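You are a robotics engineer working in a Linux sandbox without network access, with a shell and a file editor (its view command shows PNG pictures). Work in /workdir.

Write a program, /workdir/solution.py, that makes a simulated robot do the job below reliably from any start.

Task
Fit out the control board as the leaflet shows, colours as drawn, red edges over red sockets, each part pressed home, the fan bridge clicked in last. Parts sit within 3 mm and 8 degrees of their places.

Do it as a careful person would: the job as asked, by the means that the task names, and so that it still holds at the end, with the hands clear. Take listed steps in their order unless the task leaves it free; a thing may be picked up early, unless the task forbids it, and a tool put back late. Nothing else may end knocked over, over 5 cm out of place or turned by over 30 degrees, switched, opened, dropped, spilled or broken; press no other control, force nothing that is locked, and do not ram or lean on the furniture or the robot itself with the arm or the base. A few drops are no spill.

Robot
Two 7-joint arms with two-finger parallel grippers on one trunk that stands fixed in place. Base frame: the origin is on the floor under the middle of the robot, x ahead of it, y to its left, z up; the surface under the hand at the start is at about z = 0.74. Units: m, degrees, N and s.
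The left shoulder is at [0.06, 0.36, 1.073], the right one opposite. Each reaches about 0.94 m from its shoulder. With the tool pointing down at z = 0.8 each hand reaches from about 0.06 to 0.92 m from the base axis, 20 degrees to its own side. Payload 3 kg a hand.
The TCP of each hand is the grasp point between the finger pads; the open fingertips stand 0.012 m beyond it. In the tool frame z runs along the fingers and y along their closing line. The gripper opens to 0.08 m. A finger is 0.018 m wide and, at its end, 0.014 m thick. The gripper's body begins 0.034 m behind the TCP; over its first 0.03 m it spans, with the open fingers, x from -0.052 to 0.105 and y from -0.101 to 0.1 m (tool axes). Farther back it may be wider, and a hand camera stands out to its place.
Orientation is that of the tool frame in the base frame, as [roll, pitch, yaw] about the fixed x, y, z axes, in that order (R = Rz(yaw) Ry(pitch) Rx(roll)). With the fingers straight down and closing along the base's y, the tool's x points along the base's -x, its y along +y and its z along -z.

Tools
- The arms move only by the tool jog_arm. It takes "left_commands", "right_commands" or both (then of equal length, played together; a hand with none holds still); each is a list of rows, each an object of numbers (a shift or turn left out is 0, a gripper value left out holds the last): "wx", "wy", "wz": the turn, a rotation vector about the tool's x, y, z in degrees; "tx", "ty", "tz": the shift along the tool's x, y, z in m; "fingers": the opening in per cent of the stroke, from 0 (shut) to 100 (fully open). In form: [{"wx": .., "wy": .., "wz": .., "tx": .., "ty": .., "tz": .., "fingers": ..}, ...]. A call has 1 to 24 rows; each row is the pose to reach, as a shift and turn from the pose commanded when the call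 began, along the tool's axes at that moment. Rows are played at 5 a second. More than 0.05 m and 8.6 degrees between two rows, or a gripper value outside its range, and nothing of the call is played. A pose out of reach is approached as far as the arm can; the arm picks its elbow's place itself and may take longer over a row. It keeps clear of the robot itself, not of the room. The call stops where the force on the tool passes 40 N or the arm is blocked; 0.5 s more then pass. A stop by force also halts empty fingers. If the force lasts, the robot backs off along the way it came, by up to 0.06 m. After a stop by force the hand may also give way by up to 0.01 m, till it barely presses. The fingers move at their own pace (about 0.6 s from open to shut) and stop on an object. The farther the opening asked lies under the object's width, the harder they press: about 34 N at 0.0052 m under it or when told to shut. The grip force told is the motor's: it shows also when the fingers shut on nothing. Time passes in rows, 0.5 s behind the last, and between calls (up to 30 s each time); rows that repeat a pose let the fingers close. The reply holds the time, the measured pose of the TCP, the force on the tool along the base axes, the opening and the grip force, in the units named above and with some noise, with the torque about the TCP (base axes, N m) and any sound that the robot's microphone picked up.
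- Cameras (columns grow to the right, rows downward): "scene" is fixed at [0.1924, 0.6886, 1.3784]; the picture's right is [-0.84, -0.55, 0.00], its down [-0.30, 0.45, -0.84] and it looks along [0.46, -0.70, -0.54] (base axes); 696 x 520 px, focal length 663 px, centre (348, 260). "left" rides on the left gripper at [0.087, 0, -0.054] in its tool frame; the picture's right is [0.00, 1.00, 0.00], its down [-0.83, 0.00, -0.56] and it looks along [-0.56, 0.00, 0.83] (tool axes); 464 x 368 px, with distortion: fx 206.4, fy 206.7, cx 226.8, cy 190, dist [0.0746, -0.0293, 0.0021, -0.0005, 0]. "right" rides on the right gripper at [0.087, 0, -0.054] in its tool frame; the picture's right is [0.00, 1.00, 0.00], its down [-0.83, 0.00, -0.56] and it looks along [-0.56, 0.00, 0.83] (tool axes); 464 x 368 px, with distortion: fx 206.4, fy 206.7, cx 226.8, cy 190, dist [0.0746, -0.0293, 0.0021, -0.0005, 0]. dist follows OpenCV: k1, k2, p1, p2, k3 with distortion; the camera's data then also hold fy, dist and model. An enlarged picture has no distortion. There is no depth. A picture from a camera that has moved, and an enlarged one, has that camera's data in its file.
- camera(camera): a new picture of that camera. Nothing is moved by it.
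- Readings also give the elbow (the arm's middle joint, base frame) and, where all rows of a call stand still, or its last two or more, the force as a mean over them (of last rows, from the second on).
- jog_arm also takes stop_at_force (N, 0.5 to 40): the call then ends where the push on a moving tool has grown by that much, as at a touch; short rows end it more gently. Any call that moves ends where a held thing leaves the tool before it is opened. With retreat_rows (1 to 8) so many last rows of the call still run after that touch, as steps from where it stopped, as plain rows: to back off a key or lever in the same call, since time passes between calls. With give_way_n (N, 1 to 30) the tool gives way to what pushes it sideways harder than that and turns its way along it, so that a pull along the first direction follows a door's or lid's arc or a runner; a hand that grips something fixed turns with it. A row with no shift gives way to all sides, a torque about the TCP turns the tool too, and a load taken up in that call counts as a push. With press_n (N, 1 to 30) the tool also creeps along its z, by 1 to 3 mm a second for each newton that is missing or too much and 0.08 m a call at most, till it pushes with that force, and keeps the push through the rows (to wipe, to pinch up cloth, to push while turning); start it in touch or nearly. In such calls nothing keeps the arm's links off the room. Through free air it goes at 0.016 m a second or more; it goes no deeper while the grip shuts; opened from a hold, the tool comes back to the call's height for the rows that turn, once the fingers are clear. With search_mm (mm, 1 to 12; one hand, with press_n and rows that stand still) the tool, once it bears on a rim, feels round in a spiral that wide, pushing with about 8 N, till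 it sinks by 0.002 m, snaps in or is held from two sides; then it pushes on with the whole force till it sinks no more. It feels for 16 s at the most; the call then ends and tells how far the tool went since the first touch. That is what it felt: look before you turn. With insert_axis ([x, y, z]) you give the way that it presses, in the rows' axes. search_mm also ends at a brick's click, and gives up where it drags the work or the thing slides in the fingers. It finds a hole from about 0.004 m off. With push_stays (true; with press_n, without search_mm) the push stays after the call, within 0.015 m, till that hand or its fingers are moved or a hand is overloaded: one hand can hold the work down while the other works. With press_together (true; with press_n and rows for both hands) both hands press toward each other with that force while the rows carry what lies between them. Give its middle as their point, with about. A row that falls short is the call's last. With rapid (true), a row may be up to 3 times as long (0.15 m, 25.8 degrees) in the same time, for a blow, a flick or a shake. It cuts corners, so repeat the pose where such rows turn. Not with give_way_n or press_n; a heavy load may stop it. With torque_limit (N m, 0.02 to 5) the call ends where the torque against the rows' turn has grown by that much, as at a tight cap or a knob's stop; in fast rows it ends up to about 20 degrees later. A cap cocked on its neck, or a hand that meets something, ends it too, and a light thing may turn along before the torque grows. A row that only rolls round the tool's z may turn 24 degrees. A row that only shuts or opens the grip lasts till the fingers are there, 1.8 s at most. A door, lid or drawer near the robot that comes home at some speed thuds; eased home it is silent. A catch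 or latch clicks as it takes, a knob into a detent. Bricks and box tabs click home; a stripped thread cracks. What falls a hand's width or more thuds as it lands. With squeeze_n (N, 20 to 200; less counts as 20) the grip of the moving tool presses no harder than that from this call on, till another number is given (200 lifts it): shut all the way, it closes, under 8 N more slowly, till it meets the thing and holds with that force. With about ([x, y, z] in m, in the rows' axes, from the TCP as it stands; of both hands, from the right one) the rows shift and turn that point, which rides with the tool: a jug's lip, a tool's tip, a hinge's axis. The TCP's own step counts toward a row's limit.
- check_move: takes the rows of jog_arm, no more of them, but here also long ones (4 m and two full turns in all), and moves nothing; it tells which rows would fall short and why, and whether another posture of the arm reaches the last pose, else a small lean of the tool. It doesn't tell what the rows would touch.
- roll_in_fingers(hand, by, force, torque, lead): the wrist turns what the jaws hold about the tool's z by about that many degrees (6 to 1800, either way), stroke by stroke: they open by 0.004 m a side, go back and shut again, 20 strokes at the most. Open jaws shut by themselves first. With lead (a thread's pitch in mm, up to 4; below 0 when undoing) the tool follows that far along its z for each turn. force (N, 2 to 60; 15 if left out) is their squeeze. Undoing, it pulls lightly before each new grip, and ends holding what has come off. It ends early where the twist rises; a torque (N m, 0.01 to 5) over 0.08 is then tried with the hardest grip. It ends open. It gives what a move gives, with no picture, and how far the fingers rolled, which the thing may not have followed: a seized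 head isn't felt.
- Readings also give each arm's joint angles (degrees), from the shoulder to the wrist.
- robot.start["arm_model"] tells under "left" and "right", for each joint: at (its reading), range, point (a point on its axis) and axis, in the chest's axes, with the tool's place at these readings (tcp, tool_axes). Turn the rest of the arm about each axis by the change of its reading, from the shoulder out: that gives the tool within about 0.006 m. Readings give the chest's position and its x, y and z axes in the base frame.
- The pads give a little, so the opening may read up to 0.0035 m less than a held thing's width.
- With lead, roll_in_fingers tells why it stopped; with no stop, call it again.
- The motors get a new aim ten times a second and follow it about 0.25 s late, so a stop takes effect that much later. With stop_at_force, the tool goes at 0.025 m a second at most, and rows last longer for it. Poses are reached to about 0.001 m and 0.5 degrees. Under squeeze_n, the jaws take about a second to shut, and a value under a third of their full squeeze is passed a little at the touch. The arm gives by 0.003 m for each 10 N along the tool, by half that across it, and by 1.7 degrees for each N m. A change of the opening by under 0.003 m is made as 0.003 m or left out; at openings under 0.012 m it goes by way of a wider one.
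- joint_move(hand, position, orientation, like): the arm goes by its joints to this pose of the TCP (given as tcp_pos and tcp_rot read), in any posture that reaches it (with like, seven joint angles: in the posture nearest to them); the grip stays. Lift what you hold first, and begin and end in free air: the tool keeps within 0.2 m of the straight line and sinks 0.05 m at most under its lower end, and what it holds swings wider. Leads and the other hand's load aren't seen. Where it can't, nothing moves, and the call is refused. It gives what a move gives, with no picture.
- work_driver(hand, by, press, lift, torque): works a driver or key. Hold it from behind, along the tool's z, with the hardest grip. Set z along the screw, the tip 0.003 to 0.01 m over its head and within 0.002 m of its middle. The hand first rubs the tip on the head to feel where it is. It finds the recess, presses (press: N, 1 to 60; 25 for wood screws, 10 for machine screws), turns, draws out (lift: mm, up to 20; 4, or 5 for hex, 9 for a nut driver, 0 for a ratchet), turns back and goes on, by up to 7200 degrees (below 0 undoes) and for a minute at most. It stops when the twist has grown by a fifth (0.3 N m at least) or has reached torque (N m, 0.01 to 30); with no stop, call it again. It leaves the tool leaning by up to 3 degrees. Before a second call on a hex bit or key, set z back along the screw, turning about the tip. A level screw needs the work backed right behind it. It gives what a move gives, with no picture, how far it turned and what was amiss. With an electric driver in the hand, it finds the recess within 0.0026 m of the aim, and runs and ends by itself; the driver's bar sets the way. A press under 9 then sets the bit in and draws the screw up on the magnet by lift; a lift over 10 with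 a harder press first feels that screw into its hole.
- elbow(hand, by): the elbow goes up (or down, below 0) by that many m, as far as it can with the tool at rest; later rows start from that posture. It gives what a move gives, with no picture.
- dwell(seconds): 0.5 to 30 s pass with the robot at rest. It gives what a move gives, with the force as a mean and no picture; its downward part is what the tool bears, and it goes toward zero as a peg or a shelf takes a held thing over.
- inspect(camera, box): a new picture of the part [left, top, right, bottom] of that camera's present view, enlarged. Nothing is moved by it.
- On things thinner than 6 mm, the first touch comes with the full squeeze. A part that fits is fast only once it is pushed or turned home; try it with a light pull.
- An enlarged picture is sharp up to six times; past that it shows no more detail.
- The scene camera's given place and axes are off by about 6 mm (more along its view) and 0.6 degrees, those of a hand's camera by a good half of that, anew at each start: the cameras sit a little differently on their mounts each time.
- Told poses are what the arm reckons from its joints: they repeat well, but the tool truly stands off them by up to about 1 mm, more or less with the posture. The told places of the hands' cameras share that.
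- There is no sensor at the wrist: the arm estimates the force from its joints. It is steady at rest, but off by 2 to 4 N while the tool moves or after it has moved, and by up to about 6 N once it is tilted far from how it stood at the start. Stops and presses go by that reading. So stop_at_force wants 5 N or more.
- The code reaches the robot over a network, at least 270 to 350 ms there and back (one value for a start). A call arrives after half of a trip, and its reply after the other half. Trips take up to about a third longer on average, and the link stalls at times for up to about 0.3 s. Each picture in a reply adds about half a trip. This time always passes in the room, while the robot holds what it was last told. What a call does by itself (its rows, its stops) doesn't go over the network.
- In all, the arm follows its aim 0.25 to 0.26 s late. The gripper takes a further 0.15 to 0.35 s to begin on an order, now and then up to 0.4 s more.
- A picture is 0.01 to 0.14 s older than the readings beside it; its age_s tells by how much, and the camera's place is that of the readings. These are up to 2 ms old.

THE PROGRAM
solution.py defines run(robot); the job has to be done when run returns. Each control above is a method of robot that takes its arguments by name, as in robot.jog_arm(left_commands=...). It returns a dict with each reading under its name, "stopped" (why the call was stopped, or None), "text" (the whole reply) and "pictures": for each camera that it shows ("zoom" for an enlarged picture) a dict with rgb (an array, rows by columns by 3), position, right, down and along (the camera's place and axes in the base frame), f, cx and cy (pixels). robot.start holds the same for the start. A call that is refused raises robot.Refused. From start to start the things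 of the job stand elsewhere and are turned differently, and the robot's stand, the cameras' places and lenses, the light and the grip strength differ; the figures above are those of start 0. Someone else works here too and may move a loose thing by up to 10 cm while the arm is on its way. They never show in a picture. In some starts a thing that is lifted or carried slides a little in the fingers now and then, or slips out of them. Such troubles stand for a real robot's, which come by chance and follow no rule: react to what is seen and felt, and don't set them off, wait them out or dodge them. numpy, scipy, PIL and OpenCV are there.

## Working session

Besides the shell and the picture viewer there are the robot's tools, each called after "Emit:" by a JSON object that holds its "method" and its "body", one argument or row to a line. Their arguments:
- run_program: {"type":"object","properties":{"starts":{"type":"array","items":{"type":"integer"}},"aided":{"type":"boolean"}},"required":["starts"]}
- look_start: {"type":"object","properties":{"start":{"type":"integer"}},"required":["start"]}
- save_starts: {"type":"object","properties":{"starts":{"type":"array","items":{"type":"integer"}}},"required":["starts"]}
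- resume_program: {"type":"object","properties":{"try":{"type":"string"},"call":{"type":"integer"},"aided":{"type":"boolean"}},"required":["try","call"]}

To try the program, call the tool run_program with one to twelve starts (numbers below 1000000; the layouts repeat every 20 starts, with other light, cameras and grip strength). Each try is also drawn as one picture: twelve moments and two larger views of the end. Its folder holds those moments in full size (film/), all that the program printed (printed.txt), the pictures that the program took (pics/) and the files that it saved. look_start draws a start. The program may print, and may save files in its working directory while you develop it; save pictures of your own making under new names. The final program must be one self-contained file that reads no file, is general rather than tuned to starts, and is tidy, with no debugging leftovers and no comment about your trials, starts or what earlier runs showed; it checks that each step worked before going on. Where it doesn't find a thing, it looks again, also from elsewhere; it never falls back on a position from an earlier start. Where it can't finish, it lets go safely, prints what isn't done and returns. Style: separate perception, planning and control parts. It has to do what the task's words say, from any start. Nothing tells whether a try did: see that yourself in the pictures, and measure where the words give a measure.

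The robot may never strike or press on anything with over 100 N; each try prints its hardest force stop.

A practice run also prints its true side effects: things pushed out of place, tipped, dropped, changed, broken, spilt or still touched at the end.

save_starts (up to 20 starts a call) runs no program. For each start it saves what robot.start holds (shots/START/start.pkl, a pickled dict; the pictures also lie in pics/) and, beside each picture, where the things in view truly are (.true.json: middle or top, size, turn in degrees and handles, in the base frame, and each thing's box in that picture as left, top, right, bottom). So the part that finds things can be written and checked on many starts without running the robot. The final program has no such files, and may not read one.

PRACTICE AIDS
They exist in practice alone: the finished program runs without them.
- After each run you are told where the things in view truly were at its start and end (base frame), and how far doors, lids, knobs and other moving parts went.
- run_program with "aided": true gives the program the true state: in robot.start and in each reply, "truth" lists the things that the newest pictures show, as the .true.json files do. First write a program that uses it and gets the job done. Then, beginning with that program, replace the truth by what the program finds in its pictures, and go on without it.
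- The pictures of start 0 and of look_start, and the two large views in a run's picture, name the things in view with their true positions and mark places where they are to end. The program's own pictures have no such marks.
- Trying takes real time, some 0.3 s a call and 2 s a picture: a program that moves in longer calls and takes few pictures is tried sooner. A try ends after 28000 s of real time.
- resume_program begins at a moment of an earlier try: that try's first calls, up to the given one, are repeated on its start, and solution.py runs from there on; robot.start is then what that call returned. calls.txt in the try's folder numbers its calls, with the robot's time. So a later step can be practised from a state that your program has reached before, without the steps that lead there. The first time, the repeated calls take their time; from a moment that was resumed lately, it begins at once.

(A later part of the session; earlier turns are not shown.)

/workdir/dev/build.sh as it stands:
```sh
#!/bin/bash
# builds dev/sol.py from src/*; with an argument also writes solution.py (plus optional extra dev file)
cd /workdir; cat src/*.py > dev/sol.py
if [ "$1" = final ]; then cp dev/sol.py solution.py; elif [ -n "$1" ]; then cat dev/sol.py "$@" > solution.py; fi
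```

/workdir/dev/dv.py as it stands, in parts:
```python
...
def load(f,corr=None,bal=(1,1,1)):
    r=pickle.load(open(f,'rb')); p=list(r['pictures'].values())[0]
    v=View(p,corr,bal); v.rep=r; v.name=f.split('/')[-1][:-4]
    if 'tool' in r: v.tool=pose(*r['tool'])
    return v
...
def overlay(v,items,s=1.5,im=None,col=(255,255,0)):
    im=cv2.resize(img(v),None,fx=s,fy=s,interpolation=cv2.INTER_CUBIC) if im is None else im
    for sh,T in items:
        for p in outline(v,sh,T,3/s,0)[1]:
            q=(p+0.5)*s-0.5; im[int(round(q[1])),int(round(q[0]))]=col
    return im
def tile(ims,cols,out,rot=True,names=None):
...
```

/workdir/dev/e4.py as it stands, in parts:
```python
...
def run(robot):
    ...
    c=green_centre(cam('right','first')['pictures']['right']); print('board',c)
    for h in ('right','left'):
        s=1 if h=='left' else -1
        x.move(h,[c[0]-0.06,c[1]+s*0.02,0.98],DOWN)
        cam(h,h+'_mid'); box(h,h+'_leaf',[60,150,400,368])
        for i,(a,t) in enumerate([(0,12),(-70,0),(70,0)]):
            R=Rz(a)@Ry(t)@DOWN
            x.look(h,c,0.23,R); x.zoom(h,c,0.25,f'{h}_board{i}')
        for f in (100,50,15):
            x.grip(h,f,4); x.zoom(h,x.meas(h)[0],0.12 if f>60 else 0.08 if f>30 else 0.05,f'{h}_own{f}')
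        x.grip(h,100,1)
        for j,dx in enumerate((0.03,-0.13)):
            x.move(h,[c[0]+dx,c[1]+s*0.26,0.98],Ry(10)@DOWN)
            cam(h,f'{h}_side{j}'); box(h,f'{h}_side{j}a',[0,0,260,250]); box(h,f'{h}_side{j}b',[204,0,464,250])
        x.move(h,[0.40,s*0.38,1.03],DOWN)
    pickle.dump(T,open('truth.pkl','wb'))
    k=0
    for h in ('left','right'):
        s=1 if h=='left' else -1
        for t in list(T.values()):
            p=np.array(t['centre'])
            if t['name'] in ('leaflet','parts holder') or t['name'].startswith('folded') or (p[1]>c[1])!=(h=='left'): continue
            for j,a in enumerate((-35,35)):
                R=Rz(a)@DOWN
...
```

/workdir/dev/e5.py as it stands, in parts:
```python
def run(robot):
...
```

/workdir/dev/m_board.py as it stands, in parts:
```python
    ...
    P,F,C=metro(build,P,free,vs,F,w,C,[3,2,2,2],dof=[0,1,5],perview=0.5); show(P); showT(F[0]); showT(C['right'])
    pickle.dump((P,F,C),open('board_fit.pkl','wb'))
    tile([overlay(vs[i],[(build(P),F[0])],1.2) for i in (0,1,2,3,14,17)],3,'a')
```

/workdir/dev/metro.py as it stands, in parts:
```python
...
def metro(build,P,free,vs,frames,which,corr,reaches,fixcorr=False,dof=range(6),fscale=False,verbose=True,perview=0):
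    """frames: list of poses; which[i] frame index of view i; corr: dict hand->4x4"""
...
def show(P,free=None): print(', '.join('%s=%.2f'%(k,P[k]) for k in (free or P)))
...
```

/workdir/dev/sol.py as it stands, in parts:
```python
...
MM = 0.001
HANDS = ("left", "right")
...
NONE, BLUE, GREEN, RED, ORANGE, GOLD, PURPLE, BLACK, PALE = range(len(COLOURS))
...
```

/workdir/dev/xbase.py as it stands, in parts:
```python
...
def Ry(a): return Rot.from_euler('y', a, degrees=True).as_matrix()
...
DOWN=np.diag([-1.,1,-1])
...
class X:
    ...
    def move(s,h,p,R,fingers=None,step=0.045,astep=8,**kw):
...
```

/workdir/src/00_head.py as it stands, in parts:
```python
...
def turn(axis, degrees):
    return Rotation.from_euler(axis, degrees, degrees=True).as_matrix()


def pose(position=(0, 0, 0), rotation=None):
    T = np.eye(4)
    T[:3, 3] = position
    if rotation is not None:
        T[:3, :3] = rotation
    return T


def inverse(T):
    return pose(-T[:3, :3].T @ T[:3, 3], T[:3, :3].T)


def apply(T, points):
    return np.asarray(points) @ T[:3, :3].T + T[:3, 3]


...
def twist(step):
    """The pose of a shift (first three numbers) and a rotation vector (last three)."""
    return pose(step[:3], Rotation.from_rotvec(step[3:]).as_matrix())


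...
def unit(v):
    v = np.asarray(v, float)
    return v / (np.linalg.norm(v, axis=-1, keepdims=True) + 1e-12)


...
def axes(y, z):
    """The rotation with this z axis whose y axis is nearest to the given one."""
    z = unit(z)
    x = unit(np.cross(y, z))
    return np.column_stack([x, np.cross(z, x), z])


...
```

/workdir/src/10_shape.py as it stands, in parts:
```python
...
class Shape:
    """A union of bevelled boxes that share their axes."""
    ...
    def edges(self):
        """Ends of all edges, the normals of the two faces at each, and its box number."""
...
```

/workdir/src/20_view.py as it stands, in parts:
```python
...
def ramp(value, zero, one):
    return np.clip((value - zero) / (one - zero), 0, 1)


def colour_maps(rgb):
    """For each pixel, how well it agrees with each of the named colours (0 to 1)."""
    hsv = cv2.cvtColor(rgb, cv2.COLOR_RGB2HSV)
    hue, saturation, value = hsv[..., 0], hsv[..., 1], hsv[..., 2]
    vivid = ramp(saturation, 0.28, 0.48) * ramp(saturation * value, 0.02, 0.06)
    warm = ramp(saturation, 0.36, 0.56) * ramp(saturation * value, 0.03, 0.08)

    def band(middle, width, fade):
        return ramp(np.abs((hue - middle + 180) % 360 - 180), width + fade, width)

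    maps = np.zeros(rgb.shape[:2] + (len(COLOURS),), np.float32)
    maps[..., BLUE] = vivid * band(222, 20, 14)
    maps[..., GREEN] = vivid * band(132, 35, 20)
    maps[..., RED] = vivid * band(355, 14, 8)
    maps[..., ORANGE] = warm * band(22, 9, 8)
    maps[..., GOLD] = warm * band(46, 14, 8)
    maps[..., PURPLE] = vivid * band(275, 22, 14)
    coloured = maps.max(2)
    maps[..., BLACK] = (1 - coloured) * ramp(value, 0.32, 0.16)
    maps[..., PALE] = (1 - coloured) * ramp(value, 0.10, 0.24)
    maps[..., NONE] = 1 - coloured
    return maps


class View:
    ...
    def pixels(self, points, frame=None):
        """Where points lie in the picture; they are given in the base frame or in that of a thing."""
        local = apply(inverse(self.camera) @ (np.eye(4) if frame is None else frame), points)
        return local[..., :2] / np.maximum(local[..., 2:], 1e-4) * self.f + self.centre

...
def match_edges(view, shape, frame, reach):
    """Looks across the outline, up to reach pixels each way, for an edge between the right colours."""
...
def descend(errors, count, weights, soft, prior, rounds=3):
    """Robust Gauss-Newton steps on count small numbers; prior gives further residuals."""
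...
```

View /workdir/v/a.png

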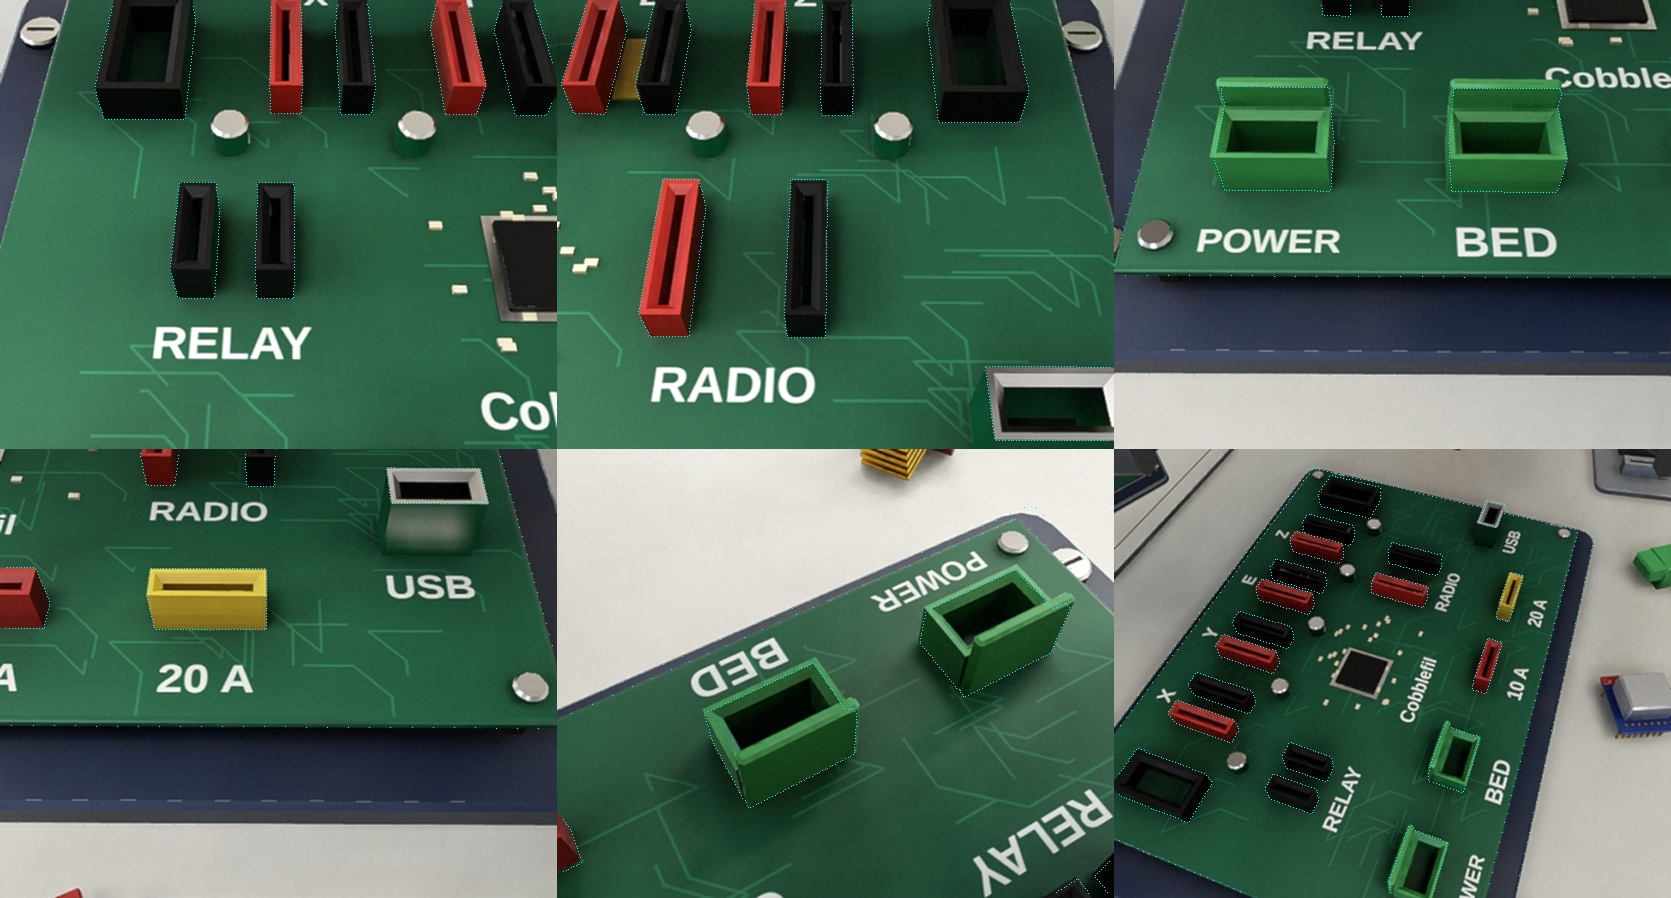

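```bash
cd /workdir; cat > src/22_fit.py <<'EOF'

def fit_shape(views, shape, frame, reaches, hold=None):
    """Moves a shape till its outlines lie on the edges in all views; hold(frame) gives residuals to keep small."""
    to_centre = pose(shape.centre)
    for reach in reaches:
        matches = [match_edges(view, shape, frame, reach) for view in views]
        weights = np.concatenate([m.weights for m in matches])
        if weights.sum() < 2:
            break

        def moved(x):
            return frame @ to_centre @ twist(x) @ inverse(to_centre)

        def errors(x):
            return np.concatenate([m.errors(view, moved(x)) for m, view in zip(matches, views)])

        def prior(x):
            damping = np.r_[x[:3] / (1.5 * MM), x[3:] * shape.radius / (1.5 * MM)]
            return damping if hold is None else np.r_[damping, hold(moved(x))]

        frame = moved(descend(errors, 6, weights, max(0.8, reach / 2.5), prior))
    return frame


def edge_support(views, shape, frame, within=1.5):
    """The share of the outline that has an edge right on it."""
    hits = []
    for view in views:
        matches = match_edges(view, shape, frame, 3)
        hits.append((np.abs(matches.errors(view, frame)) < within) * ramp(matches.weights, 0.03, 0.15))
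    hits = np.concatenate(hits)
    return float(hits.sum() / (len(hits) + 5))

EOF
dev/build.sh; cd dev; cat > m_board2.py <<'EOF'
from metro import *
import m_board
P=pickle.load(open('board_fit.pkl','rb'))[0]
P.update(p0=-76,p1=-38,pw=18.6,wh=13,wt=2,wy=-42.6,BW=230,BD=160,zb=8,W=200,D=140)
build=m_board.build; sh=build(P)
def pale(v):
    g=v.colours[...,GREEN]; val=cv2.GaussianBlur(v.rgb,(0,0),1)
    v.colours[...,PALE]=np.maximum(v.colours[...,PALE],g*ramp(val[...,1]/(val[...,2]+1e-3),1.55,1.85))
out={}
for s in range(11):
    c=np.array(open(f'../data/{s}/printed.txt').read().split('[')[1].split(']')[0].split(),float)
    T0=pose([c[0]+0.008,c[1],0.74],turn('z',-90)); Ts={}
    for h in HANDS:
        vs=[load(f'../data/{s}/{h}_{n}.pkl') for n in ('board0','board1','board2','leaf')]
        for v in vs: pale(v)
        Fs=[fit_shape([v],sh,T0,[40,40,30,20,12,8,5,3,2]) for v in vs]
        def res(x):
            T=T0@twist([x[6],x[7],0,0,0,x[8]])
            return np.concatenate([(apply(v.told@twist(x[:6])@inverse(v.told)@F,sh.corners[:8])-apply(T,sh.corners[:8])).ravel() for v,F in zip(vs,Fs)])*1000
        r=least_squares(res,np.zeros(9),x_scale=0.001); x=r.x
        T=T0@twist([x[6],x[7],0,0,0,x[8]]); C={h:twist(x[:6])}
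        _,F,C=metro(build,P,[],vs,[T],[0]*4,C,[5,3,2],dof=[0,1,2,5],verbose=False,fscale=False)
        e=np.concatenate([match_edges(v,sh,F[0],3).errors(v,F[0]) for v in vs])
        print(s,h[0],'rms %.2f'%r.fun.std(),'corr',C[h][:3,3]*1000,Rotation.from_matrix(C[h][:3,:3]).as_rotvec(degrees=True),'board',F[0][:3,3]*1000,'%.2f'%np.degrees(np.arctan2(F[0][1,0],F[0][0,0])),'%.2f'%np.median(abs(e)),'sup %.2f'%edge_support(vs,sh,F[0]))
        out[s,h]=(C[h],F[0])
pickle.dump(out,open('calib0.pkl','wb'))
EOF
time python3 m_board2.py
```

```text
0 l rms 0.28 corr [ 0.85 -2.55  1.11] [ 0.26 -0.41  0.03] board [684.91 -50.27 740.54] -89.73 0.46 sup 0.83
0 r rms 0.28 corr [3.49 2.23 1.15] [-0.01 -0.38  0.94] board [684.36 -51.02 738.74] -90.90 0.45 sup 0.81
1 l rms 0.27 corr [ 0.64  1.98 -3.24] [ 0.22 -0.19  0.  ] board [533.73 -49.22 738.96] -89.77 0.70 sup 0.73
1 r rms 0.21 corr [0.18 2.74 4.04] [ 0.28 -0.33  0.01] board [534.3  -48.27 739.99] -90.42 0.47 sup 0.78
2 l rms 0.32 corr [0.84 4.57 0.33] [-0.35 -0.49  0.05] board [ 633.84 -151.48  739.18] -90.46 0.48 sup 0.77
2 r rms 0.20 corr [-2.24 -5.31  5.64] [0.09 0.02 0.81] board [ 633.56 -150.56  737.46] -90.66 0.44 sup 0.77
3 l rms 0.22 corr [-0.17 -3.06  0.62] [ 0.16  0.01 -0.41] board [634.03 -50.35 740.84] -89.50 0.40 sup 0.79
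3 r rms 0.22 corr [-0.3  -0.2   6.61] [0.27 0.2  0.59] board [633.99 -49.27 739.58] -90.41 0.58 sup 0.77
4 l rms 0.33 corr [-3.56 -1.88 -2.74] [ 0.01  0.51 -0.52] board [483.72 -50.59 739.58] -89.33 0.68 sup 0.75
4 r rms 3.13 corr [ 3.75 -0.09 16.55] [ 0.26 -0.62  0.55] board [483.33 -49.91 740.48] -90.91 0.39 sup 0.80
5 l rms 0.26 corr [-0.16 -3.24 -1.65] [ 0.53  0.05 -0.05] board [583.76 -51.98 739.3 ] -89.24 0.46 sup 0.79
5 r rms 0.20 corr [-0.75 -2.5   0.3 ] [ 0.72 -0.09 -0.11] board [583.16 -50.69 740.08] -90.30 0.43 sup 0.81
6 l rms 0.18 corr [2.26 2.95 0.59] [ 0.29 -0.37  0.16] board [ 586.33 -149.05  740.65] -90.11 0.50 sup 0.77
6 r rms 0.26 corr [ 2.21 -2.17 -2.53] [ 0.23 -0.13  0.4 ] board [ 586.2 -149.3  739.5] -90.45 0.41 sup 0.82
7 l rms 0.27 corr [2.48 2.43 3.21] [ 0.1  -0.09 -0.48] board [ 485.78 -149.71  739.03] -89.51 0.66 sup 0.77
7 r rms 0.24 corr [ 0.72 -0.02  5.2 ] [ 0.21 -0.22  0.17] board [ 485.84 -150.2   739.53] -90.08 0.33 sup 0.83
8 l rms 0.18 corr [0.18 2.12 2.13] [ 0.2  -0.16  0.36] board [583.63 -49.34 741.03] -90.38 0.31 sup 0.85
8 r rms 0.23 corr [-1.58  0.56  2.02] [ 0.35 -0.4  -0.25] board [583.58 -48.19 739.14] -90.00 0.34 sup 0.82
9 l rms 0.19 corr [-2.5  -0.44  7.87] [ 0.23  0.06 -0.31] board [683.74 -50.18 740.09] -89.64 0.29 sup 0.83
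9 r rms 0.21 corr [ 1.05  0.37 -6.61] [-0.11  0.18 -0.12] board [683.55 -49.63 739.12] -90.10 0.34 sup 0.84
10 l rms 0.28 corr [ 1.36  0.82 -4.21] [-0.23 -0.19  0.8 ] board [585.41 -98.81 740.32] -90.59 0.35 sup 0.84
10 r rms 0.27 corr [ 0.74 -0.65 -0.09] [ 0.25 -0.46  0.6 ] board [586.43 -99.54 739.96] -90.94 0.38 sup 0.80
real	0m6.718s
user	0m6.802s
sys	0m0.121s
```

```bash
cd /workdir/dev; cat > m_pad.py <<'EOF'
from metro import *
MOUNT=pose([0.087,0,-0.0536],axes([-0.8275,0,-0.5615],[-0.5615,0,0.8275]))
cal=pickle.load(open('calib0.pkl','rb'))
P=dict(x0=-8.7,x1=8.7,z0=-5.6,z1=10.5,y0=1.2,y1=9.5)
def pads(P,w):
    g=type('o',(),P); w=w*500
    return Shape([box((g.x0,g.x1),(k*(w+g.y0),k*(w+g.y1)),(g.z0,g.z1),BLACK) for k in (-1,1)])
sets=[]
for (s,h),(C,F) in cal.items():
    vs=[load(f'../data/{s}/{h}_own{n}.pkl') for n in (100,50,15)]
    for v in vs:
        v.told=MOUNT.copy(); v.camera=MOUNT@C
        val=cv2.GaussianBlur(v.rgb,(0,0),1).max(2); v.colours[...,BLACK]=ramp(val,0.5,0.3)
    sets.append([vs,C,C.copy()])
def matches(P,vs,C,reach):
    out=[]
    for v in vs:
        v.camera=MOUNT@C; sh=pads(P,v.rep['width']); m=match_edges(v,sh,np.eye(4),reach)
        m.weights=m.weights*(np.abs(m.points[:,1])>v.rep['width']/2+2.2*MM)
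        out.append(m)
    return out
keys=list(P)
for it in range(5):
    for S in sets:
        vs,C0,C=S
        for reach in ([20,12,8,5,3] if it<2 else [4,3]):
            ms=matches(P,vs,C,reach)
            def err(x):
                for v in vs: v.camera=MOUNT@C@twist(x)
                return np.concatenate([m.errors(v,np.eye(4)) for m,v in zip(ms,vs)])
            def prior(x):
                D=MOUNT@C@twist(x)@inverse(MOUNT@C0); return np.r_[D[:3,3]/0.003,Rotation.from_matrix(D[:3,:3]).as_rotvec()/[0.003,0.0001,0.003]]
            C=C@twist(descend(err,6,np.concatenate([m.weights for m in ms]),max(1,reach/2.5),prior))
        S[2]=C
    D=[MOUNT@S[2]@inverse(MOUNT@S[1]) for S in sets]
    d=np.array([np.r_[a[:3,3]*1000,Rotation.from_matrix(a[:3,:3]).as_rotvec(degrees=True)] for a in D])
    med=np.median(d,0); print('med',med,'sd',1.48*np.median(abs(d-med),0))
    # dims
    MS=[matches(P,S[0],S[2],3) for S in sets]
    def err(x):
        Q={k:P[k]+x[i]*1000 for i,k in enumerate(keys)}; out=[]
        for S,ms in zip(sets,MS):
            for v,m in zip(S[0],ms):
                a,b=pads(Q,v.rep['width']).edges()[:2]; i=m.source[:,0].astype(int)
                out.append(((v.pixels(a[i]+(b[i]-a[i])*m.source[:,1:])-m.found)*m.normals).sum(1))
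        return np.concatenate(out)
    W=np.concatenate([m.weights for ms in MS for m in ms]); x=descend(err,6,W,1,lambda x:np.r_[x/0.0002,(x[0]-x[1])/1e-6])
    P={k:P[k]+x[i]*1000 for i,k in enumerate(keys)}
    for k in ('x0','x1'): P[k]-=med[0]
    for k in ('z0','z1'): P[k]-=med[2]
    show(P); print(np.median(abs(err(x)[W>0.2])))
print(d)
tile([overlay(v,[(pads(P,v.rep['width']),np.eye(4))],1.1) for S in sets[2:4] for v in S[0]],3,'a')
EOF
time python3 m_pad.py
```

```text
med [ 0.12 -0.02 -0.67  0.07 -0.   -0.14] sd [0.32 0.42 0.74 0.1  0.   0.27]
x0=-8.72, x1=8.68, z0=-4.97, z1=11.09, y0=1.20, y1=9.47
0.4733518959537787
med [-0.01 -0.02 -0.    0.07 -0.   -0.14] sd [0.3  0.42 0.74 0.11 0.   0.27]
x0=-8.68, x1=8.72, z0=-4.98, z1=11.05, y0=1.20, y1=9.47
0.2438099381299877
med [ 0.   -0.02  0.    0.07 -0.   -0.14] sd [0.29 0.43 0.73 0.11 0.   0.26]
x0=-8.67, x1=8.73, z0=-4.99, z1=11.02, y0=1.20, y1=9.46
0.24186965749095837
med [ 0.01 -0.02  0.    0.07 -0.   -0.14] sd [0.29 0.43 0.74 0.11 0.   0.26]
x0=-8.67, x1=8.73, z0=-4.99, z1=11.00, y0=1.20, y1=9.46
0.2463302522667264
med [ 0.01 -0.02  0.    0.07 -0.   -0.14] sd [0.29 0.43 0.74 0.11 0.   0.26]
x0=-8.67, x1=8.73, z0=-4.99, z1=10.97, y0=1.20, y1=9.46
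0.25021108147221244
[[-0.48 -0.34  0.41 -0.13 -0.    0.11]
 [ 0.12 -0.29 -0.83  0.1  -0.   -0.37]
 [ 0.46  0.36 -1.04  0.04 -0.    0.06]
 [ 0.13  0.09  0.1   0.09 -0.   -0.22]
 [ 0.63 -0.38 -0.77  0.07 -0.   -0.25]
 [ 0.34 -0.1  -2.47  0.16 -0.   -0.34]
 [ 0.26  0.34  0.34 -0.11 -0.    0.24]
 [ 0.29  0.48 -0.43  0.22 -0.   -0.19]
 [ 0.01  0.   -0.08 -0.16 -0.    0.27]
 [-0.32 -0.63  1.74  0.16 -0.   -0.42]
 [ 0.03  0.63 -0.85 -0.04 -0.    0.27]
 [-0.2   0.06  0.49  0.11 -0.   -0.18]
 [ 0.04  0.31  1.04  0.09 -0.   -0.1 ]
 [-0.08 -0.07  0.    0.13 -0.   -0.23]
 [ 0.07  0.11 -1.   -0.1  -0.    0.25]
 [-0.45  0.01  0.    0.01 -0.   -0.05]
 [-0.35 -0.34  1.43  0.07 -0.   -0.22]
 [-0.18 -0.12 -0.23 -0.02 -0.    0.02]
 [-0.15  0.17  0.95 -0.08 -0.    0.17]
 [-0.07 -0.05 -0.51  0.04 -0.   -0.02]
 [-0.29 -0.33  0.47  0.11 -0.   -0.3 ]
 [ 0.01 -0.39  0.34  0.19 -0.   -0.43]]
real	0m5.778s
user	0m5.217s
sys	0m0.782s
```

View /workdir/v/a.png

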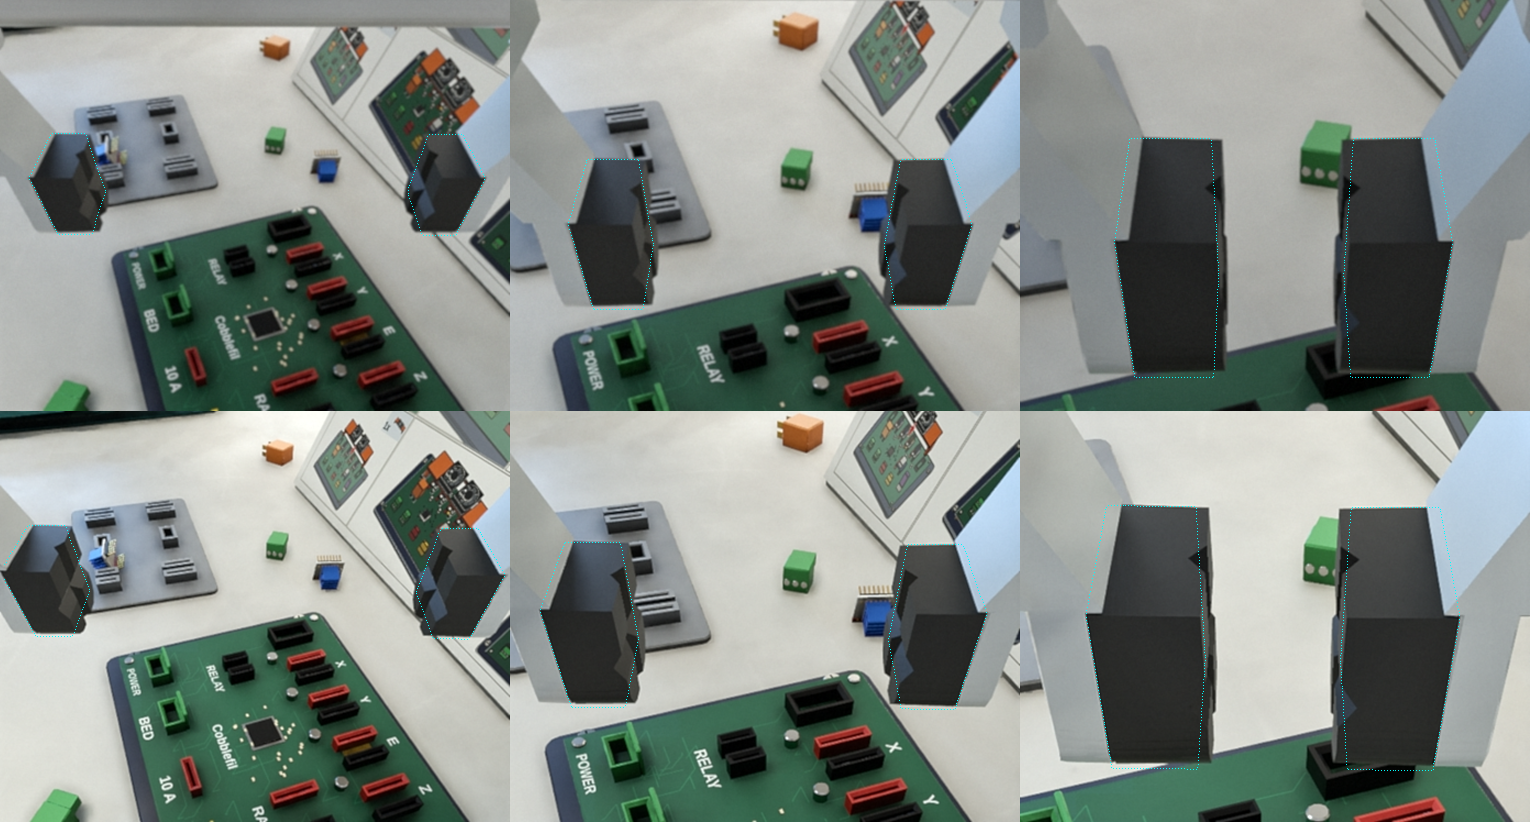

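```bash
cd /workdir/dev; python3 - <<'EOF'
s=open('m_pad.py').read()
s=s.replace("m.weights=m.weights*(np.abs(m.points[:,1])>v.rep['width']/2+2.2*MM)","""yy=np.abs(m.points[:,1])-v.rep['width']/2
        a,b=sh.edges()[:2]; run=np.abs(unit(b-a))[m.source[:,0].astype(int)]
        m.weights=m.weights*(((run[:,1]>0.9)&(yy>2.2*MM)&(yy<8*MM))|((run[:,2]>0.9)&(yy>8*MM)&(m.points[:,2]>-3*MM)&(m.points[:,2]<8*MM)))""")
s=s.replace("print(d)","""
for S,ms in list(zip(sets,MS))[:8]:
    o=[]
    for v,m in zip(S[0],ms):
        e=m.errors(v,np.eye(4)); ok=m.weights>0.15; p=m.points
        o+=[np.median(e[ok&k]) if (ok&k).any() else np.nan for k in (p[:,0]<0,(p[:,0]>0)&(p[:,2]>9*MM),(p[:,0]>0)&(p[:,2]<9*MM))]
    print(np.array(o))
pickle.dump({k:S[2] for k,S in zip(cal,sets)},open('calib1.pkl','wb'))
""")
open('m_pad.py','w').write(s)
EOF
python3 m_pad.py | tail -12
```

```text
0.23420265991727007
med [ 0.   -0.02  0.    0.07 -0.   -0.13] sd [0.27 0.43 0.74 0.12 0.   0.24]
x0=-8.64, x1=8.76, z0=-5.00, z1=10.99, y0=1.20, y1=9.46
0.23549344784244688
[-0.18  2.24  0.14 -0.04  3.05 -0.11  0.07  1.54 -0.04]
[-2.77  2.95  0.3   0.34  3.04 -0.03 -0.42 -1.37 -0.06]
[-0.62  3.19  0.17  0.02   nan -0.14 -0.01 -0.5  -0.01]
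[-0.98  2.85  0.12  0.04  3.45 -0.03 -0.12  0.07 -0.06]
[-1.92  2.66  0.07  0.05  3.33 -0.12 -0.04 -0.6   0.03]
[ 0.39  2.7  -0.34  0.04  1.74  0.02 -0.01  2.24 -0.05]
[-1.72  2.49 -0.19  0.03  3.25 -0.2   0.1   0.45  0.2 ]
[ 0.24  3.12 -0.22  0.13   nan -0.22 -0.11 -2.22  0.32]
```

```bash
cd /workdir; python3 - <<'EOF'
s=open('dev/e4.py').read()
a=s.index("        for f in (100,50,15):"); b=s.index("        for j,dx in")
blk=s[a:b]; s=s[:a]+s[b:]
s=s.replace("        x.move(h,[0.40,s*0.38,1.03],DOWN)\n    pickle","        x.move(h,[0.45,s*0.40,1.03],Ry(10)@DOWN)\n"+blk+"        x.move(h,[0.40,s*0.38,1.03],DOWN)\n    pickle")
open('dev/e4.py','w').write(s)
EOF
cat dev/xbase.py dev/e4.py > solution.py; sed -i 's/ramp(value, 0.32, 0.16)/ramp(value, 0.48, 0.28)/' src/20_view.py; dev/build.sh
```

```text
(no output)
```

Emit:
{"method": "run_program", "body": {
  "starts": [11,12,13,14,15,16,17,18,19],
  "aided": true
}}

```text
start 11: the program ran to its end; ended at 162 s after 107 calls; force stops 0; side effects: none; picture: runs/008_start11/film.png
truly, at the start (base frame, m): stepper driver middle [0.523, -0.046, 0.749], turned -61.0 degrees; terminal plug middle [0.458, 0.047, 0.747], turned -138.0 degrees; relay middle [0.735, -0.004, 0.748], turned 178.0 degrees; stepper driver middle [0.592, 0.158, 0.753], turned 137.0 degrees; terminal plug middle [0.496, 0.147, 0.747], turned -142.0 degrees; stepper driver middle [0.657, 0.11, 0.749], turned -27.0 degrees; blade fuse middle [0.487, -0.199, 0.756], turned -112.0 degrees; stepper driver middle [0.636, -0.438, 0.749], turned -35.0 degrees; firmware stick middle [0.448, -0.295, 0.766], turned -112.0 degrees; radio module middle [0.488, -0.088, 0.75], turned -154.0 degrees; blade fuse middle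 [0.52, -0.268, 0.756], turned -112.0 degrees; fan bridge middle [0.656, -0.28, 0.763], turned -100.0 degrees; parts holder middle [0.636, 0.232, 0.746], turned -87.0 degrees; parts holder middle [0.494, -0.257, 0.748], turned -112.0 degrees; leaflet middle [0.873, -0.081, 0.873], turned -87.0 degrees
truly, at the end (base frame, m): stepper driver middle [0.523, -0.046, 0.749], turned -61.0 degrees; terminal plug middle [0.458, 0.047, 0.747], turned -138.0 degrees; relay middle [0.735, -0.004, 0.748], turned 178.0 degrees; stepper driver middle [0.592, 0.158, 0.753], turned 137.0 degrees; terminal plug middle [0.496, 0.147, 0.747], turned -142.0 degrees; stepper driver middle [0.657, 0.11, 0.749], turned -27.0 degrees; blade fuse middle [0.487, -0.199, 0.756], turned -112.0 degrees; stepper driver middle [0.636, -0.438, 0.749], turned -35.0 degrees; firmware stick middle [0.448, -0.295, 0.766], turned -112.0 degrees; radio module middle [0.488, -0.088, 0.75], turned -154.0 degrees; blade fuse middle [0.52, -0.268, 0.756], turned -112.0 degrees; fan bridge middle [0.656, -0.28, 0.763], turned -100.0 degrees; parts holder middle [0.494, -0.257, 0.748], turned -112.0 degrees; parts holder middle [0.636, 0.232, 0.746], turned -87.0 degrees; folded teal t-shirt middle [0.644, 0.638, 0.769], turned -89.0 degrees
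board [ 0.62118794 -0.05036506  0.752     ]

start 12: the program ran to its end; ended at 158 s after 107 calls; force stops 0; side effects: none; picture: runs/008_start12/film.png
truly, at the start (base frame, m): stepper driver middle [0.487, 0.132, 0.749], turned 75.0 degrees; terminal plug middle [0.431, -0.058, 0.747], turned 30.0 degrees; relay middle [0.701, 0.31, 0.751], turned 71.0 degrees; stepper driver middle [0.703, 0.102, 0.749], turned -159.0 degrees; terminal plug middle [0.492, 0.037, 0.747], turned -8.0 degrees; stepper driver middle [0.482, -0.174, 0.749], turned 67.0 degrees; blade fuse middle [0.525, -0.24, 0.756], turned -90.0 degrees; stepper driver middle [0.517, -0.457, 0.749], turned -118.0 degrees; firmware stick middle [0.524, -0.344, 0.766], turned -90.0 degrees; radio module middle [0.481, -0.096, 0.75], turned 17.0 degrees; blade fuse middle [0.58, -0.293, 0.756], turned -90.0 degrees; fan bridge middle [0.673, -0.311, 0.763], turned -80.0 degrees; parts holder middle [0.651, 0.223, 0.746], turned -93.0 degrees; parts holder middle [0.552, -0.292, 0.748], turned -90.0 degrees
truly, at the end (base frame, m): stepper driver middle [0.487, 0.132, 0.749], turned 75.0 degrees; terminal plug middle [0.431, -0.058, 0.747], turned 30.0 degrees; relay middle [0.701, 0.31, 0.751], turned 71.0 degrees; stepper driver middle [0.703, 0.102, 0.749], turned -159.0 degrees; terminal plug middle [0.492, 0.037, 0.747], turned -8.0 degrees; stepper driver middle [0.482, -0.174, 0.749], turned 67.0 degrees; blade fuse middle [0.525, -0.24, 0.756], turned -90.0 degrees; stepper driver middle [0.517, -0.457, 0.749], turned -118.0 degrees; firmware stick middle [0.524, -0.344, 0.766], turned -90.0 degrees; radio module middle [0.481, -0.096, 0.75], turned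 17.0 degrees; blade fuse middle [0.58, -0.293, 0.756], turned -90.0 degrees; fan bridge middle [0.673, -0.311, 0.763], turned -80.0 degrees; parts holder middle [0.552, -0.292, 0.748], turned -90.0 degrees; parts holder middle [0.651, 0.223, 0.746], turned -93.0 degrees; folded teal t-shirt middle [0.643, 0.638, 0.769], turned -89.0 degrees
board [ 0.62831111 -0.04699779  0.752     ]
STOP stopped in row 7 (right hand): the arm was blocked (forearm on something outside); the commanded pose is now the measured one

start 13: the program ran to its end; ended at 156 s after 107 calls; force stops 0; side effects: none; picture: runs/008_start13/film.png
truly, at the start (base frame, m): stepper driver middle [0.702, 0.071, 0.749], turned -157.0 degrees; terminal plug middle [0.489, 0.085, 0.747], turned -108.0 degrees; relay middle [0.471, -0.093, 0.748], turned 56.0 degrees; stepper driver middle [0.516, -0.04, 0.749], turned 32.0 degrees; terminal plug middle [0.779, 0.141, 0.747], turned -133.0 degrees; stepper driver middle [0.735, 0.148, 0.749], turned 0.0 degrees; blade fuse middle [0.472, -0.3, 0.756], turned -80.0 degrees; stepper driver middle [0.434, -0.035, 0.749], turned 30.0 degrees; firmware stick middle [0.491, -0.403, 0.766], turned -80.0 degrees; radio module middle [0.584, -0.49, 0.75], turned 45.0 degrees; blade fuse middle [0.537, -0.341, 0.756], turned -80.0 degrees; fan bridge middle [0.778, -0.446, 0.763], turned 169.0 degrees; parts holder middle [0.615, 0.135, 0.746], turned -90.0 degrees; parts holder middle [0.509, -0.346, 0.748], turned -80.0 degrees
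truly, at the end (base frame, m): stepper driver middle [0.702, 0.071, 0.749], turned -157.0 degrees; terminal plug middle [0.489, 0.085, 0.747], turned -108.0 degrees; relay middle [0.471, -0.093, 0.748], turned 56.0 degrees; stepper driver middle [0.516, -0.04, 0.749], turned 32.0 degrees; terminal plug middle [0.779, 0.141, 0.747], turned -133.0 degrees; stepper driver middle [0.735, 0.148, 0.749], turned 0.0 degrees; blade fuse middle [0.472, -0.3, 0.756], turned -80.0 degrees; stepper driver middle [0.434, -0.035, 0.749], turned 30.0 degrees; firmware stick middle [0.491, -0.403, 0.766], turned -80.0 degrees; radio module middle [0.584, -0.49, 0.75], turned 45.0 degrees; blade fuse middle [0.537, -0.341, 0.756], turned -80.0 degrees; fan bridge middle [0.778, -0.446, 0.763], turned 169.0 degrees; parts holder middle [0.509, -0.346, 0.748], turned -80.0 degrees; folded teal t-shirt middle [0.644, 0.588, 0.769], turned -89.0 degrees; folded teal t-shirt middle [0.651, 0.591, 0.749], turned -91.0 degrees; parts holder middle [0.615, 0.135, 0.746], turned -90.0 degrees
board [ 0.62751399 -0.09869292  0.752     ]

start 14: the program ran to its end; ended at 163 s after 107 calls; force stops 0; side effects: none; picture: runs/008_start14/film.png
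truly, at the start (base frame, m): stepper driver middle [0.497, 0.118, 0.749], turned -17.0 degrees; terminal plug middle [0.79, 0.194, 0.747], turned 81.0 degrees; relay middle [0.734, 0.277, 0.76], turned -93.0 degrees; stepper driver middle [0.742, 0.105, 0.749], turned 30.0 degrees; terminal plug middle [0.638, 0.176, 0.751], turned 166.0 degrees; stepper driver middle [0.511, 0.194, 0.749], turned -61.0 degrees; blade fuse middle [0.55, -0.25, 0.756], turned -81.0 degrees; stepper driver middle [0.538, -0.103, 0.749], turned -53.0 degrees; firmware stick middle [0.566, -0.352, 0.766], turned -81.0 degrees; radio module middle [0.543, -0.173, 0.75], turned 37.0 degrees; blade fuse middle [0.613, -0.292, 0.756], turned -81.0 degrees; fan bridge middle [0.772, -0.327, 0.763], turned -95.0 degrees; parts holder middle [0.585, -0.297, 0.748], turned -81.0 degrees; parts holder middle [0.691, 0.223, 0.746], turned -97.0 degrees
truly, at the end (base frame, m): stepper driver middle [0.497, 0.118, 0.749], turned -17.0 degrees; terminal plug middle [0.79, 0.194, 0.747], turned 81.0 degrees; relay middle [0.734, 0.277, 0.76], turned -93.0 degrees; stepper driver middle [0.742, 0.105, 0.749], turned 30.0 degrees; terminal plug middle [0.638, 0.176, 0.751], turned 166.0 degrees; stepper driver middle [0.511, 0.194, 0.749], turned -61.0 degrees; blade fuse middle [0.55, -0.25, 0.756], turned -81.0 degrees; stepper driver middle [0.538, -0.103, 0.749], turned -53.0 degrees; firmware stick middle [0.566, -0.352, 0.766], turned -81.0 degrees; radio module middle [0.543, -0.173, 0.75], turned 37.0 degrees; blade fuse middle [0.613, -0.292, 0.756], turned -81.0 degrees; fan bridge middle [0.772, -0.327, 0.763], turned -95.0 degrees; parts holder middle [0.585, -0.297, 0.748], turned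 -81.0 degrees; parts holder middle [0.691, 0.223, 0.746], turned -97.0 degrees
board [ 0.66946052 -0.05085314  0.752     ]

start 15: the program ran to its end; ended at 156 s after 107 calls; force stops 0; side effects: none; picture: runs/008_start15/film.png
truly, at the start (base frame, m): stepper driver middle [0.522, -0.014, 0.749], turned 119.0 degrees; terminal plug middle [0.466, -0.087, 0.747], turned -89.0 degrees; relay middle [0.765, 0.049, 0.748], turned -124.0 degrees; stepper driver middle [0.497, 0.037, 0.749], turned 125.0 degrees; terminal plug middle [0.766, -0.025, 0.747], turned -158.0 degrees; stepper driver middle [0.507, 0.159, 0.749], turned -157.0 degrees; blade fuse middle [0.509, -0.27, 0.756], turned -95.0 degrees; stepper driver middle [0.706, -0.271, 0.749], turned 30.0 degrees; firmware stick middle [0.499, -0.374, 0.766], turned -95.0 degrees; radio module middle [0.686, -0.329, 0.75], turned 90.0 degrees; blade fuse middle [0.559, -0.327, 0.756], turned -95.0 degrees; fan bridge middle [0.886, -0.339, 0.763], turned -14.0 degrees; parts holder middle [0.531, -0.325, 0.748], turned -95.0 degrees; parts holder middle [0.615, 0.185, 0.746], turned -90.0 degrees; leaflet middle [0.904, -0.021, 0.873], turned -89.0 degrees
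truly, at the end (base frame, m): stepper driver middle [0.522, -0.014, 0.749], turned 119.0 degrees; terminal plug middle [0.466, -0.087, 0.747], turned -89.0 degrees; relay middle [0.765, 0.049, 0.748], turned -124.0 degrees; stepper driver middle [0.497, 0.037, 0.749], turned 125.0 degrees; terminal plug middle [0.766, -0.025, 0.747], turned -158.0 degrees; stepper driver middle [0.507, 0.159, 0.749], turned -157.0 degrees; blade fuse middle [0.509, -0.27, 0.756], turned -95.0 degrees; stepper driver middle [0.706, -0.271, 0.749], turned 30.0 degrees; firmware stick middle [0.499, -0.374, 0.766], turned -95.0 degrees; radio module middle [0.686, -0.329, 0.75], turned 90.0 degrees; blade fuse middle [0.559, -0.327, 0.756], turned -95.0 degrees; fan bridge middle [0.886, -0.339, 0.763], turned -14.0 degrees; parts holder middle [0.531, -0.325, 0.748], turned -95.0 degrees; parts holder middle [0.615, 0.185, 0.746], turned -90.0 degrees; folded teal t-shirt middle [0.643, 0.638, 0.769], turned -89.0 degrees
board [ 0.6226932  -0.04873125  0.752     ]

start 16: the program ran to its end; ended at 161 s after 107 calls; force stops 0; side effects: none; picture: runs/008_start16/film.png
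truly, at the start (base frame, m): stepper driver middle [0.539, 0.186, 0.749], turned -160.0 degrees; terminal plug middle [0.541, -0.169, 0.747], turned -83.0 degrees; relay middle [0.58, 0.101, 0.748], turned -160.0 degrees; stepper driver middle [0.51, -0.102, 0.749], turned 12.0 degrees; terminal plug middle [0.794, 0.237, 0.747], turned -82.0 degrees; stepper driver middle [0.531, 0.121, 0.749], turned 106.0 degrees; blade fuse middle [0.567, -0.276, 0.756], turned -86.0 degrees; stepper driver middle [0.532, 0.013, 0.749], turned 84.0 degrees; firmware stick middle [0.573, -0.38, 0.766], turned -86.0 degrees; radio module middle [0.479, -0.225, 0.75], turned 44.0 degrees; blade fuse middle [0.626, -0.325, 0.756], turned -86.0 degrees; fan bridge middle [0.881, -0.382, 0.763], turned 163.0 degrees; parts holder middle [0.665, 0.185, 0.746], turned -90.0 degrees; parts holder middle [0.598, -0.327, 0.748], turned -86.0 degrees; leaflet middle [0.892, -0.04, 0.873], turned -95.0 degrees
truly, at the end (base frame, m): stepper driver middle [0.539, 0.186, 0.749], turned -160.0 degrees; terminal plug middle [0.541, -0.169, 0.747], turned -83.0 degrees; relay middle [0.58, 0.101, 0.748], turned -160.0 degrees; stepper driver middle [0.51, -0.102, 0.749], turned 12.0 degrees; terminal plug middle [0.794, 0.237, 0.747], turned -82.0 degrees; stepper driver middle [0.531, 0.121, 0.749], turned 106.0 degrees; blade fuse middle [0.567, -0.276, 0.756], turned -86.0 degrees; stepper driver middle [0.532, 0.013, 0.749], turned 84.0 degrees; firmware stick middle [0.573, -0.38, 0.766], turned -86.0 degrees; radio module middle [0.479, -0.225, 0.75], turned 44.0 degrees; blade fuse middle [0.626, -0.325, 0.756], turned -86.0 degrees; fan bridge middle [0.881, -0.382, 0.763],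 turned 163.0 degrees; parts holder middle [0.598, -0.327, 0.748], turned -86.0 degrees; parts holder middle [0.665, 0.185, 0.746], turned -90.0 degrees
board [ 0.67663861 -0.05053032  0.752     ]

start 17: the program ran to its end; ended at 149 s after 107 calls; force stops 0; side effects: none; picture: runs/008_start17/film.png
truly, at the start (base frame, m): stepper driver middle [0.705, 0.117, 0.749], turned -112.0 degrees; terminal plug middle [0.744, -0.136, 0.747], turned 9.0 degrees; relay middle [0.573, 0.215, 0.752], turned 73.0 degrees; stepper driver middle [0.506, 0.255, 0.749], turned 170.0 degrees; terminal plug middle [0.806, 0.241, 0.747], turned -17.0 degrees; stepper driver middle [0.536, 0.038, 0.749], turned -105.0 degrees; blade fuse middle [0.544, -0.244, 0.756], turned -92.0 degrees; stepper driver middle [0.432, -0.072, 0.749], turned -146.0 degrees; firmware stick middle [0.54, -0.348, 0.766], turned -92.0 degrees; radio module middle [0.439, -0.233, 0.75], turned 123.0 degrees; blade fuse middle [0.598, -0.299, 0.756], turned -92.0 degrees; fan bridge middle [0.714, -0.276, 0.763], turned 102.0 degrees; parts holder middle [0.615, 0.185, 0.746], turned -90.0 degrees; parts holder middle [0.57, -0.297, 0.748], turned -92.0 degrees; leaflet middle [0.895, -0.059, 0.873], turned -86.0 degrees
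truly, at the end (base frame, m): stepper driver middle [0.705, 0.117, 0.749], turned -112.0 degrees; terminal plug middle [0.744, -0.136, 0.747], turned 9.0 degrees; relay middle [0.573, 0.215, 0.752], turned 73.0 degrees; stepper driver middle [0.506, 0.255, 0.749], turned 170.0 degrees; terminal plug middle [0.806, 0.241, 0.747], turned -17.0 degrees; stepper driver middle [0.536, 0.038, 0.749], turned -105.0 degrees; blade fuse middle [0.544, -0.244, 0.756], turned -92.0 degrees; stepper driver middle [0.432, -0.072, 0.749], turned -146.0 degrees; firmware stick middle [0.54, -0.348, 0.766], turned -92.0 degrees; radio module middle [0.439, -0.233, 0.75], turned 123.0 degrees; blade fuse middle [0.598, -0.299, 0.756], turned -92.0 degrees; fan bridge middle [0.714, -0.276, 0.763], turned 102.0 degrees; parts holder middle [0.57, -0.297, 0.748], turned -92.0 degrees; parts holder middle [0.615, 0.185, 0.746], turned -90.0 degrees; folded teal t-shirt middle [0.644, 0.638, 0.769], turned -89.0 degrees
board [ 0.61984097 -0.05360087  0.752     ]

start 18: the program ran to its end; ended at 164 s after 107 calls; force stops 0; side effects: none; picture: runs/008_start18/film.png
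truly, at the start (base frame, m): stepper driver middle [0.634, 0.076, 0.751], turned 40.0 degrees; terminal plug middle [0.539, -0.084, 0.747], turned -18.0 degrees; relay middle [0.714, 0.173, 0.76], turned -85.0 degrees; stepper driver middle [0.518, 0.064, 0.749], turned 41.0 degrees; terminal plug middle [0.485, 0.149, 0.747], turned 44.0 degrees; stepper driver middle [0.499, -0.008, 0.749], turned 125.0 degrees; blade fuse middle [0.548, -0.23, 0.756], turned -90.0 degrees; stepper driver middle [0.699, -0.248, 0.749], turned 112.0 degrees; firmware stick middle [0.549, -0.334, 0.766], turned -90.0 degrees; radio module middle [0.745, 0.098, 0.75], turned 93.0 degrees; blade fuse middle [0.604, -0.282, 0.756], turned -90.0 degrees; fan bridge middle [0.841, -0.299, 0.763], turned 178.0 degrees; parts holder middle [0.576, -0.282, 0.748], turned -90.0 degrees; parts holder middle [0.689, 0.212, 0.746], turned -88.0 degrees
truly, at the end (base frame, m): stepper driver middle [0.634, 0.076, 0.751], turned 40.0 degrees; terminal plug middle [0.539, -0.084, 0.747], turned -18.0 degrees; relay middle [0.714, 0.173, 0.76], turned -85.0 degrees; stepper driver middle [0.518, 0.064, 0.749], turned 41.0 degrees; terminal plug middle [0.485, 0.149, 0.747], turned 44.0 degrees; stepper driver middle [0.499, -0.008, 0.749], turned 125.0 degrees; blade fuse middle [0.548, -0.23, 0.756], turned -90.0 degrees; stepper driver middle [0.699, -0.248, 0.749], turned 112.0 degrees; firmware stick middle [0.549, -0.334, 0.766], turned -90.0 degrees; radio module middle [0.745, 0.098, 0.75], turned 93.0 degrees; blade fuse middle [0.604, -0.282, 0.756], turned -90.0 degrees; fan bridge middle [0.841, -0.299, 0.763], turned 178.0 degrees; parts holder middle [0.576, -0.282, 0.748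], turned -90.0 degrees; parts holder middle [0.689, 0.212, 0.746], turned -88.0 degrees
board [ 0.67523436 -0.04915028  0.752     ]

start 19: the program ran to its end; ended at 163 s after 107 calls; force stops 0; side effects: none; picture: runs/008_start19/film.png
truly, at the start (base frame, m): stepper driver middle [0.785, 0.121, 0.749], turned 19.0 degrees; terminal plug middle [0.53, -0.024, 0.747], turned -145.0 degrees; relay middle [0.719, 0.155, 0.75], turned -139.0 degrees; stepper driver middle [0.551, 0.104, 0.749], turned 160.0 degrees; terminal plug middle [0.743, 0.068, 0.747], turned 48.0 degrees; stepper driver middle [0.479, -0.103, 0.749], turned 166.0 degrees; blade fuse middle [0.587, -0.283, 0.756], turned -90.0 degrees; stepper driver middle [0.532, -0.164, 0.749], turned -78.0 degrees; firmware stick middle [0.587, -0.387, 0.766], turned -90.0 degrees; radio module middle [0.538, -0.453, 0.75], turned -2.0 degrees; blade fuse middle [0.643, -0.335, 0.756], turned -90.0 degrees; fan bridge middle [0.831, -0.422, 0.763], turned -165.0 degrees; parts holder middle [0.649, 0.136, 0.746], turned -86.0 degrees; parts holder middle [0.615, -0.335, 0.748], turned -90.0 degrees
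truly, at the end (base frame, m): stepper driver middle [0.785, 0.121, 0.749], turned 19.0 degrees; terminal plug middle [0.53, -0.024, 0.747], turned -145.0 degrees; relay middle [0.719, 0.155, 0.75], turned -139.0 degrees; stepper driver middle [0.551, 0.104, 0.749], turned 160.0 degrees; terminal plug middle [0.743, 0.068, 0.747], turned 48.0 degrees; stepper driver middle [0.479, -0.103, 0.749], turned 166.0 degrees; blade fuse middle [0.587, -0.283, 0.756], turned -90.0 degrees; stepper driver middle [0.532, -0.164, 0.749], turned -78.0 degrees; firmware stick middle [0.587, -0.387, 0.766], turned -90.0 degrees; radio module middle [0.538, -0.453, 0.75], turned -2.0 degrees; blade fuse middle [0.643, -0.335, 0.756], turned -90.0 degrees; fan bridge middle [0.831, -0.422, 0.763], turned -165.0 degrees; parts holder middle [0.615, -0.335, 0.748], turned -90.0 degrees; folded teal t-shirt middle [0.694, 0.588, 0.769], turned -89.0 degrees
board [ 0.6697323  -0.10146046  0.752     ]
```

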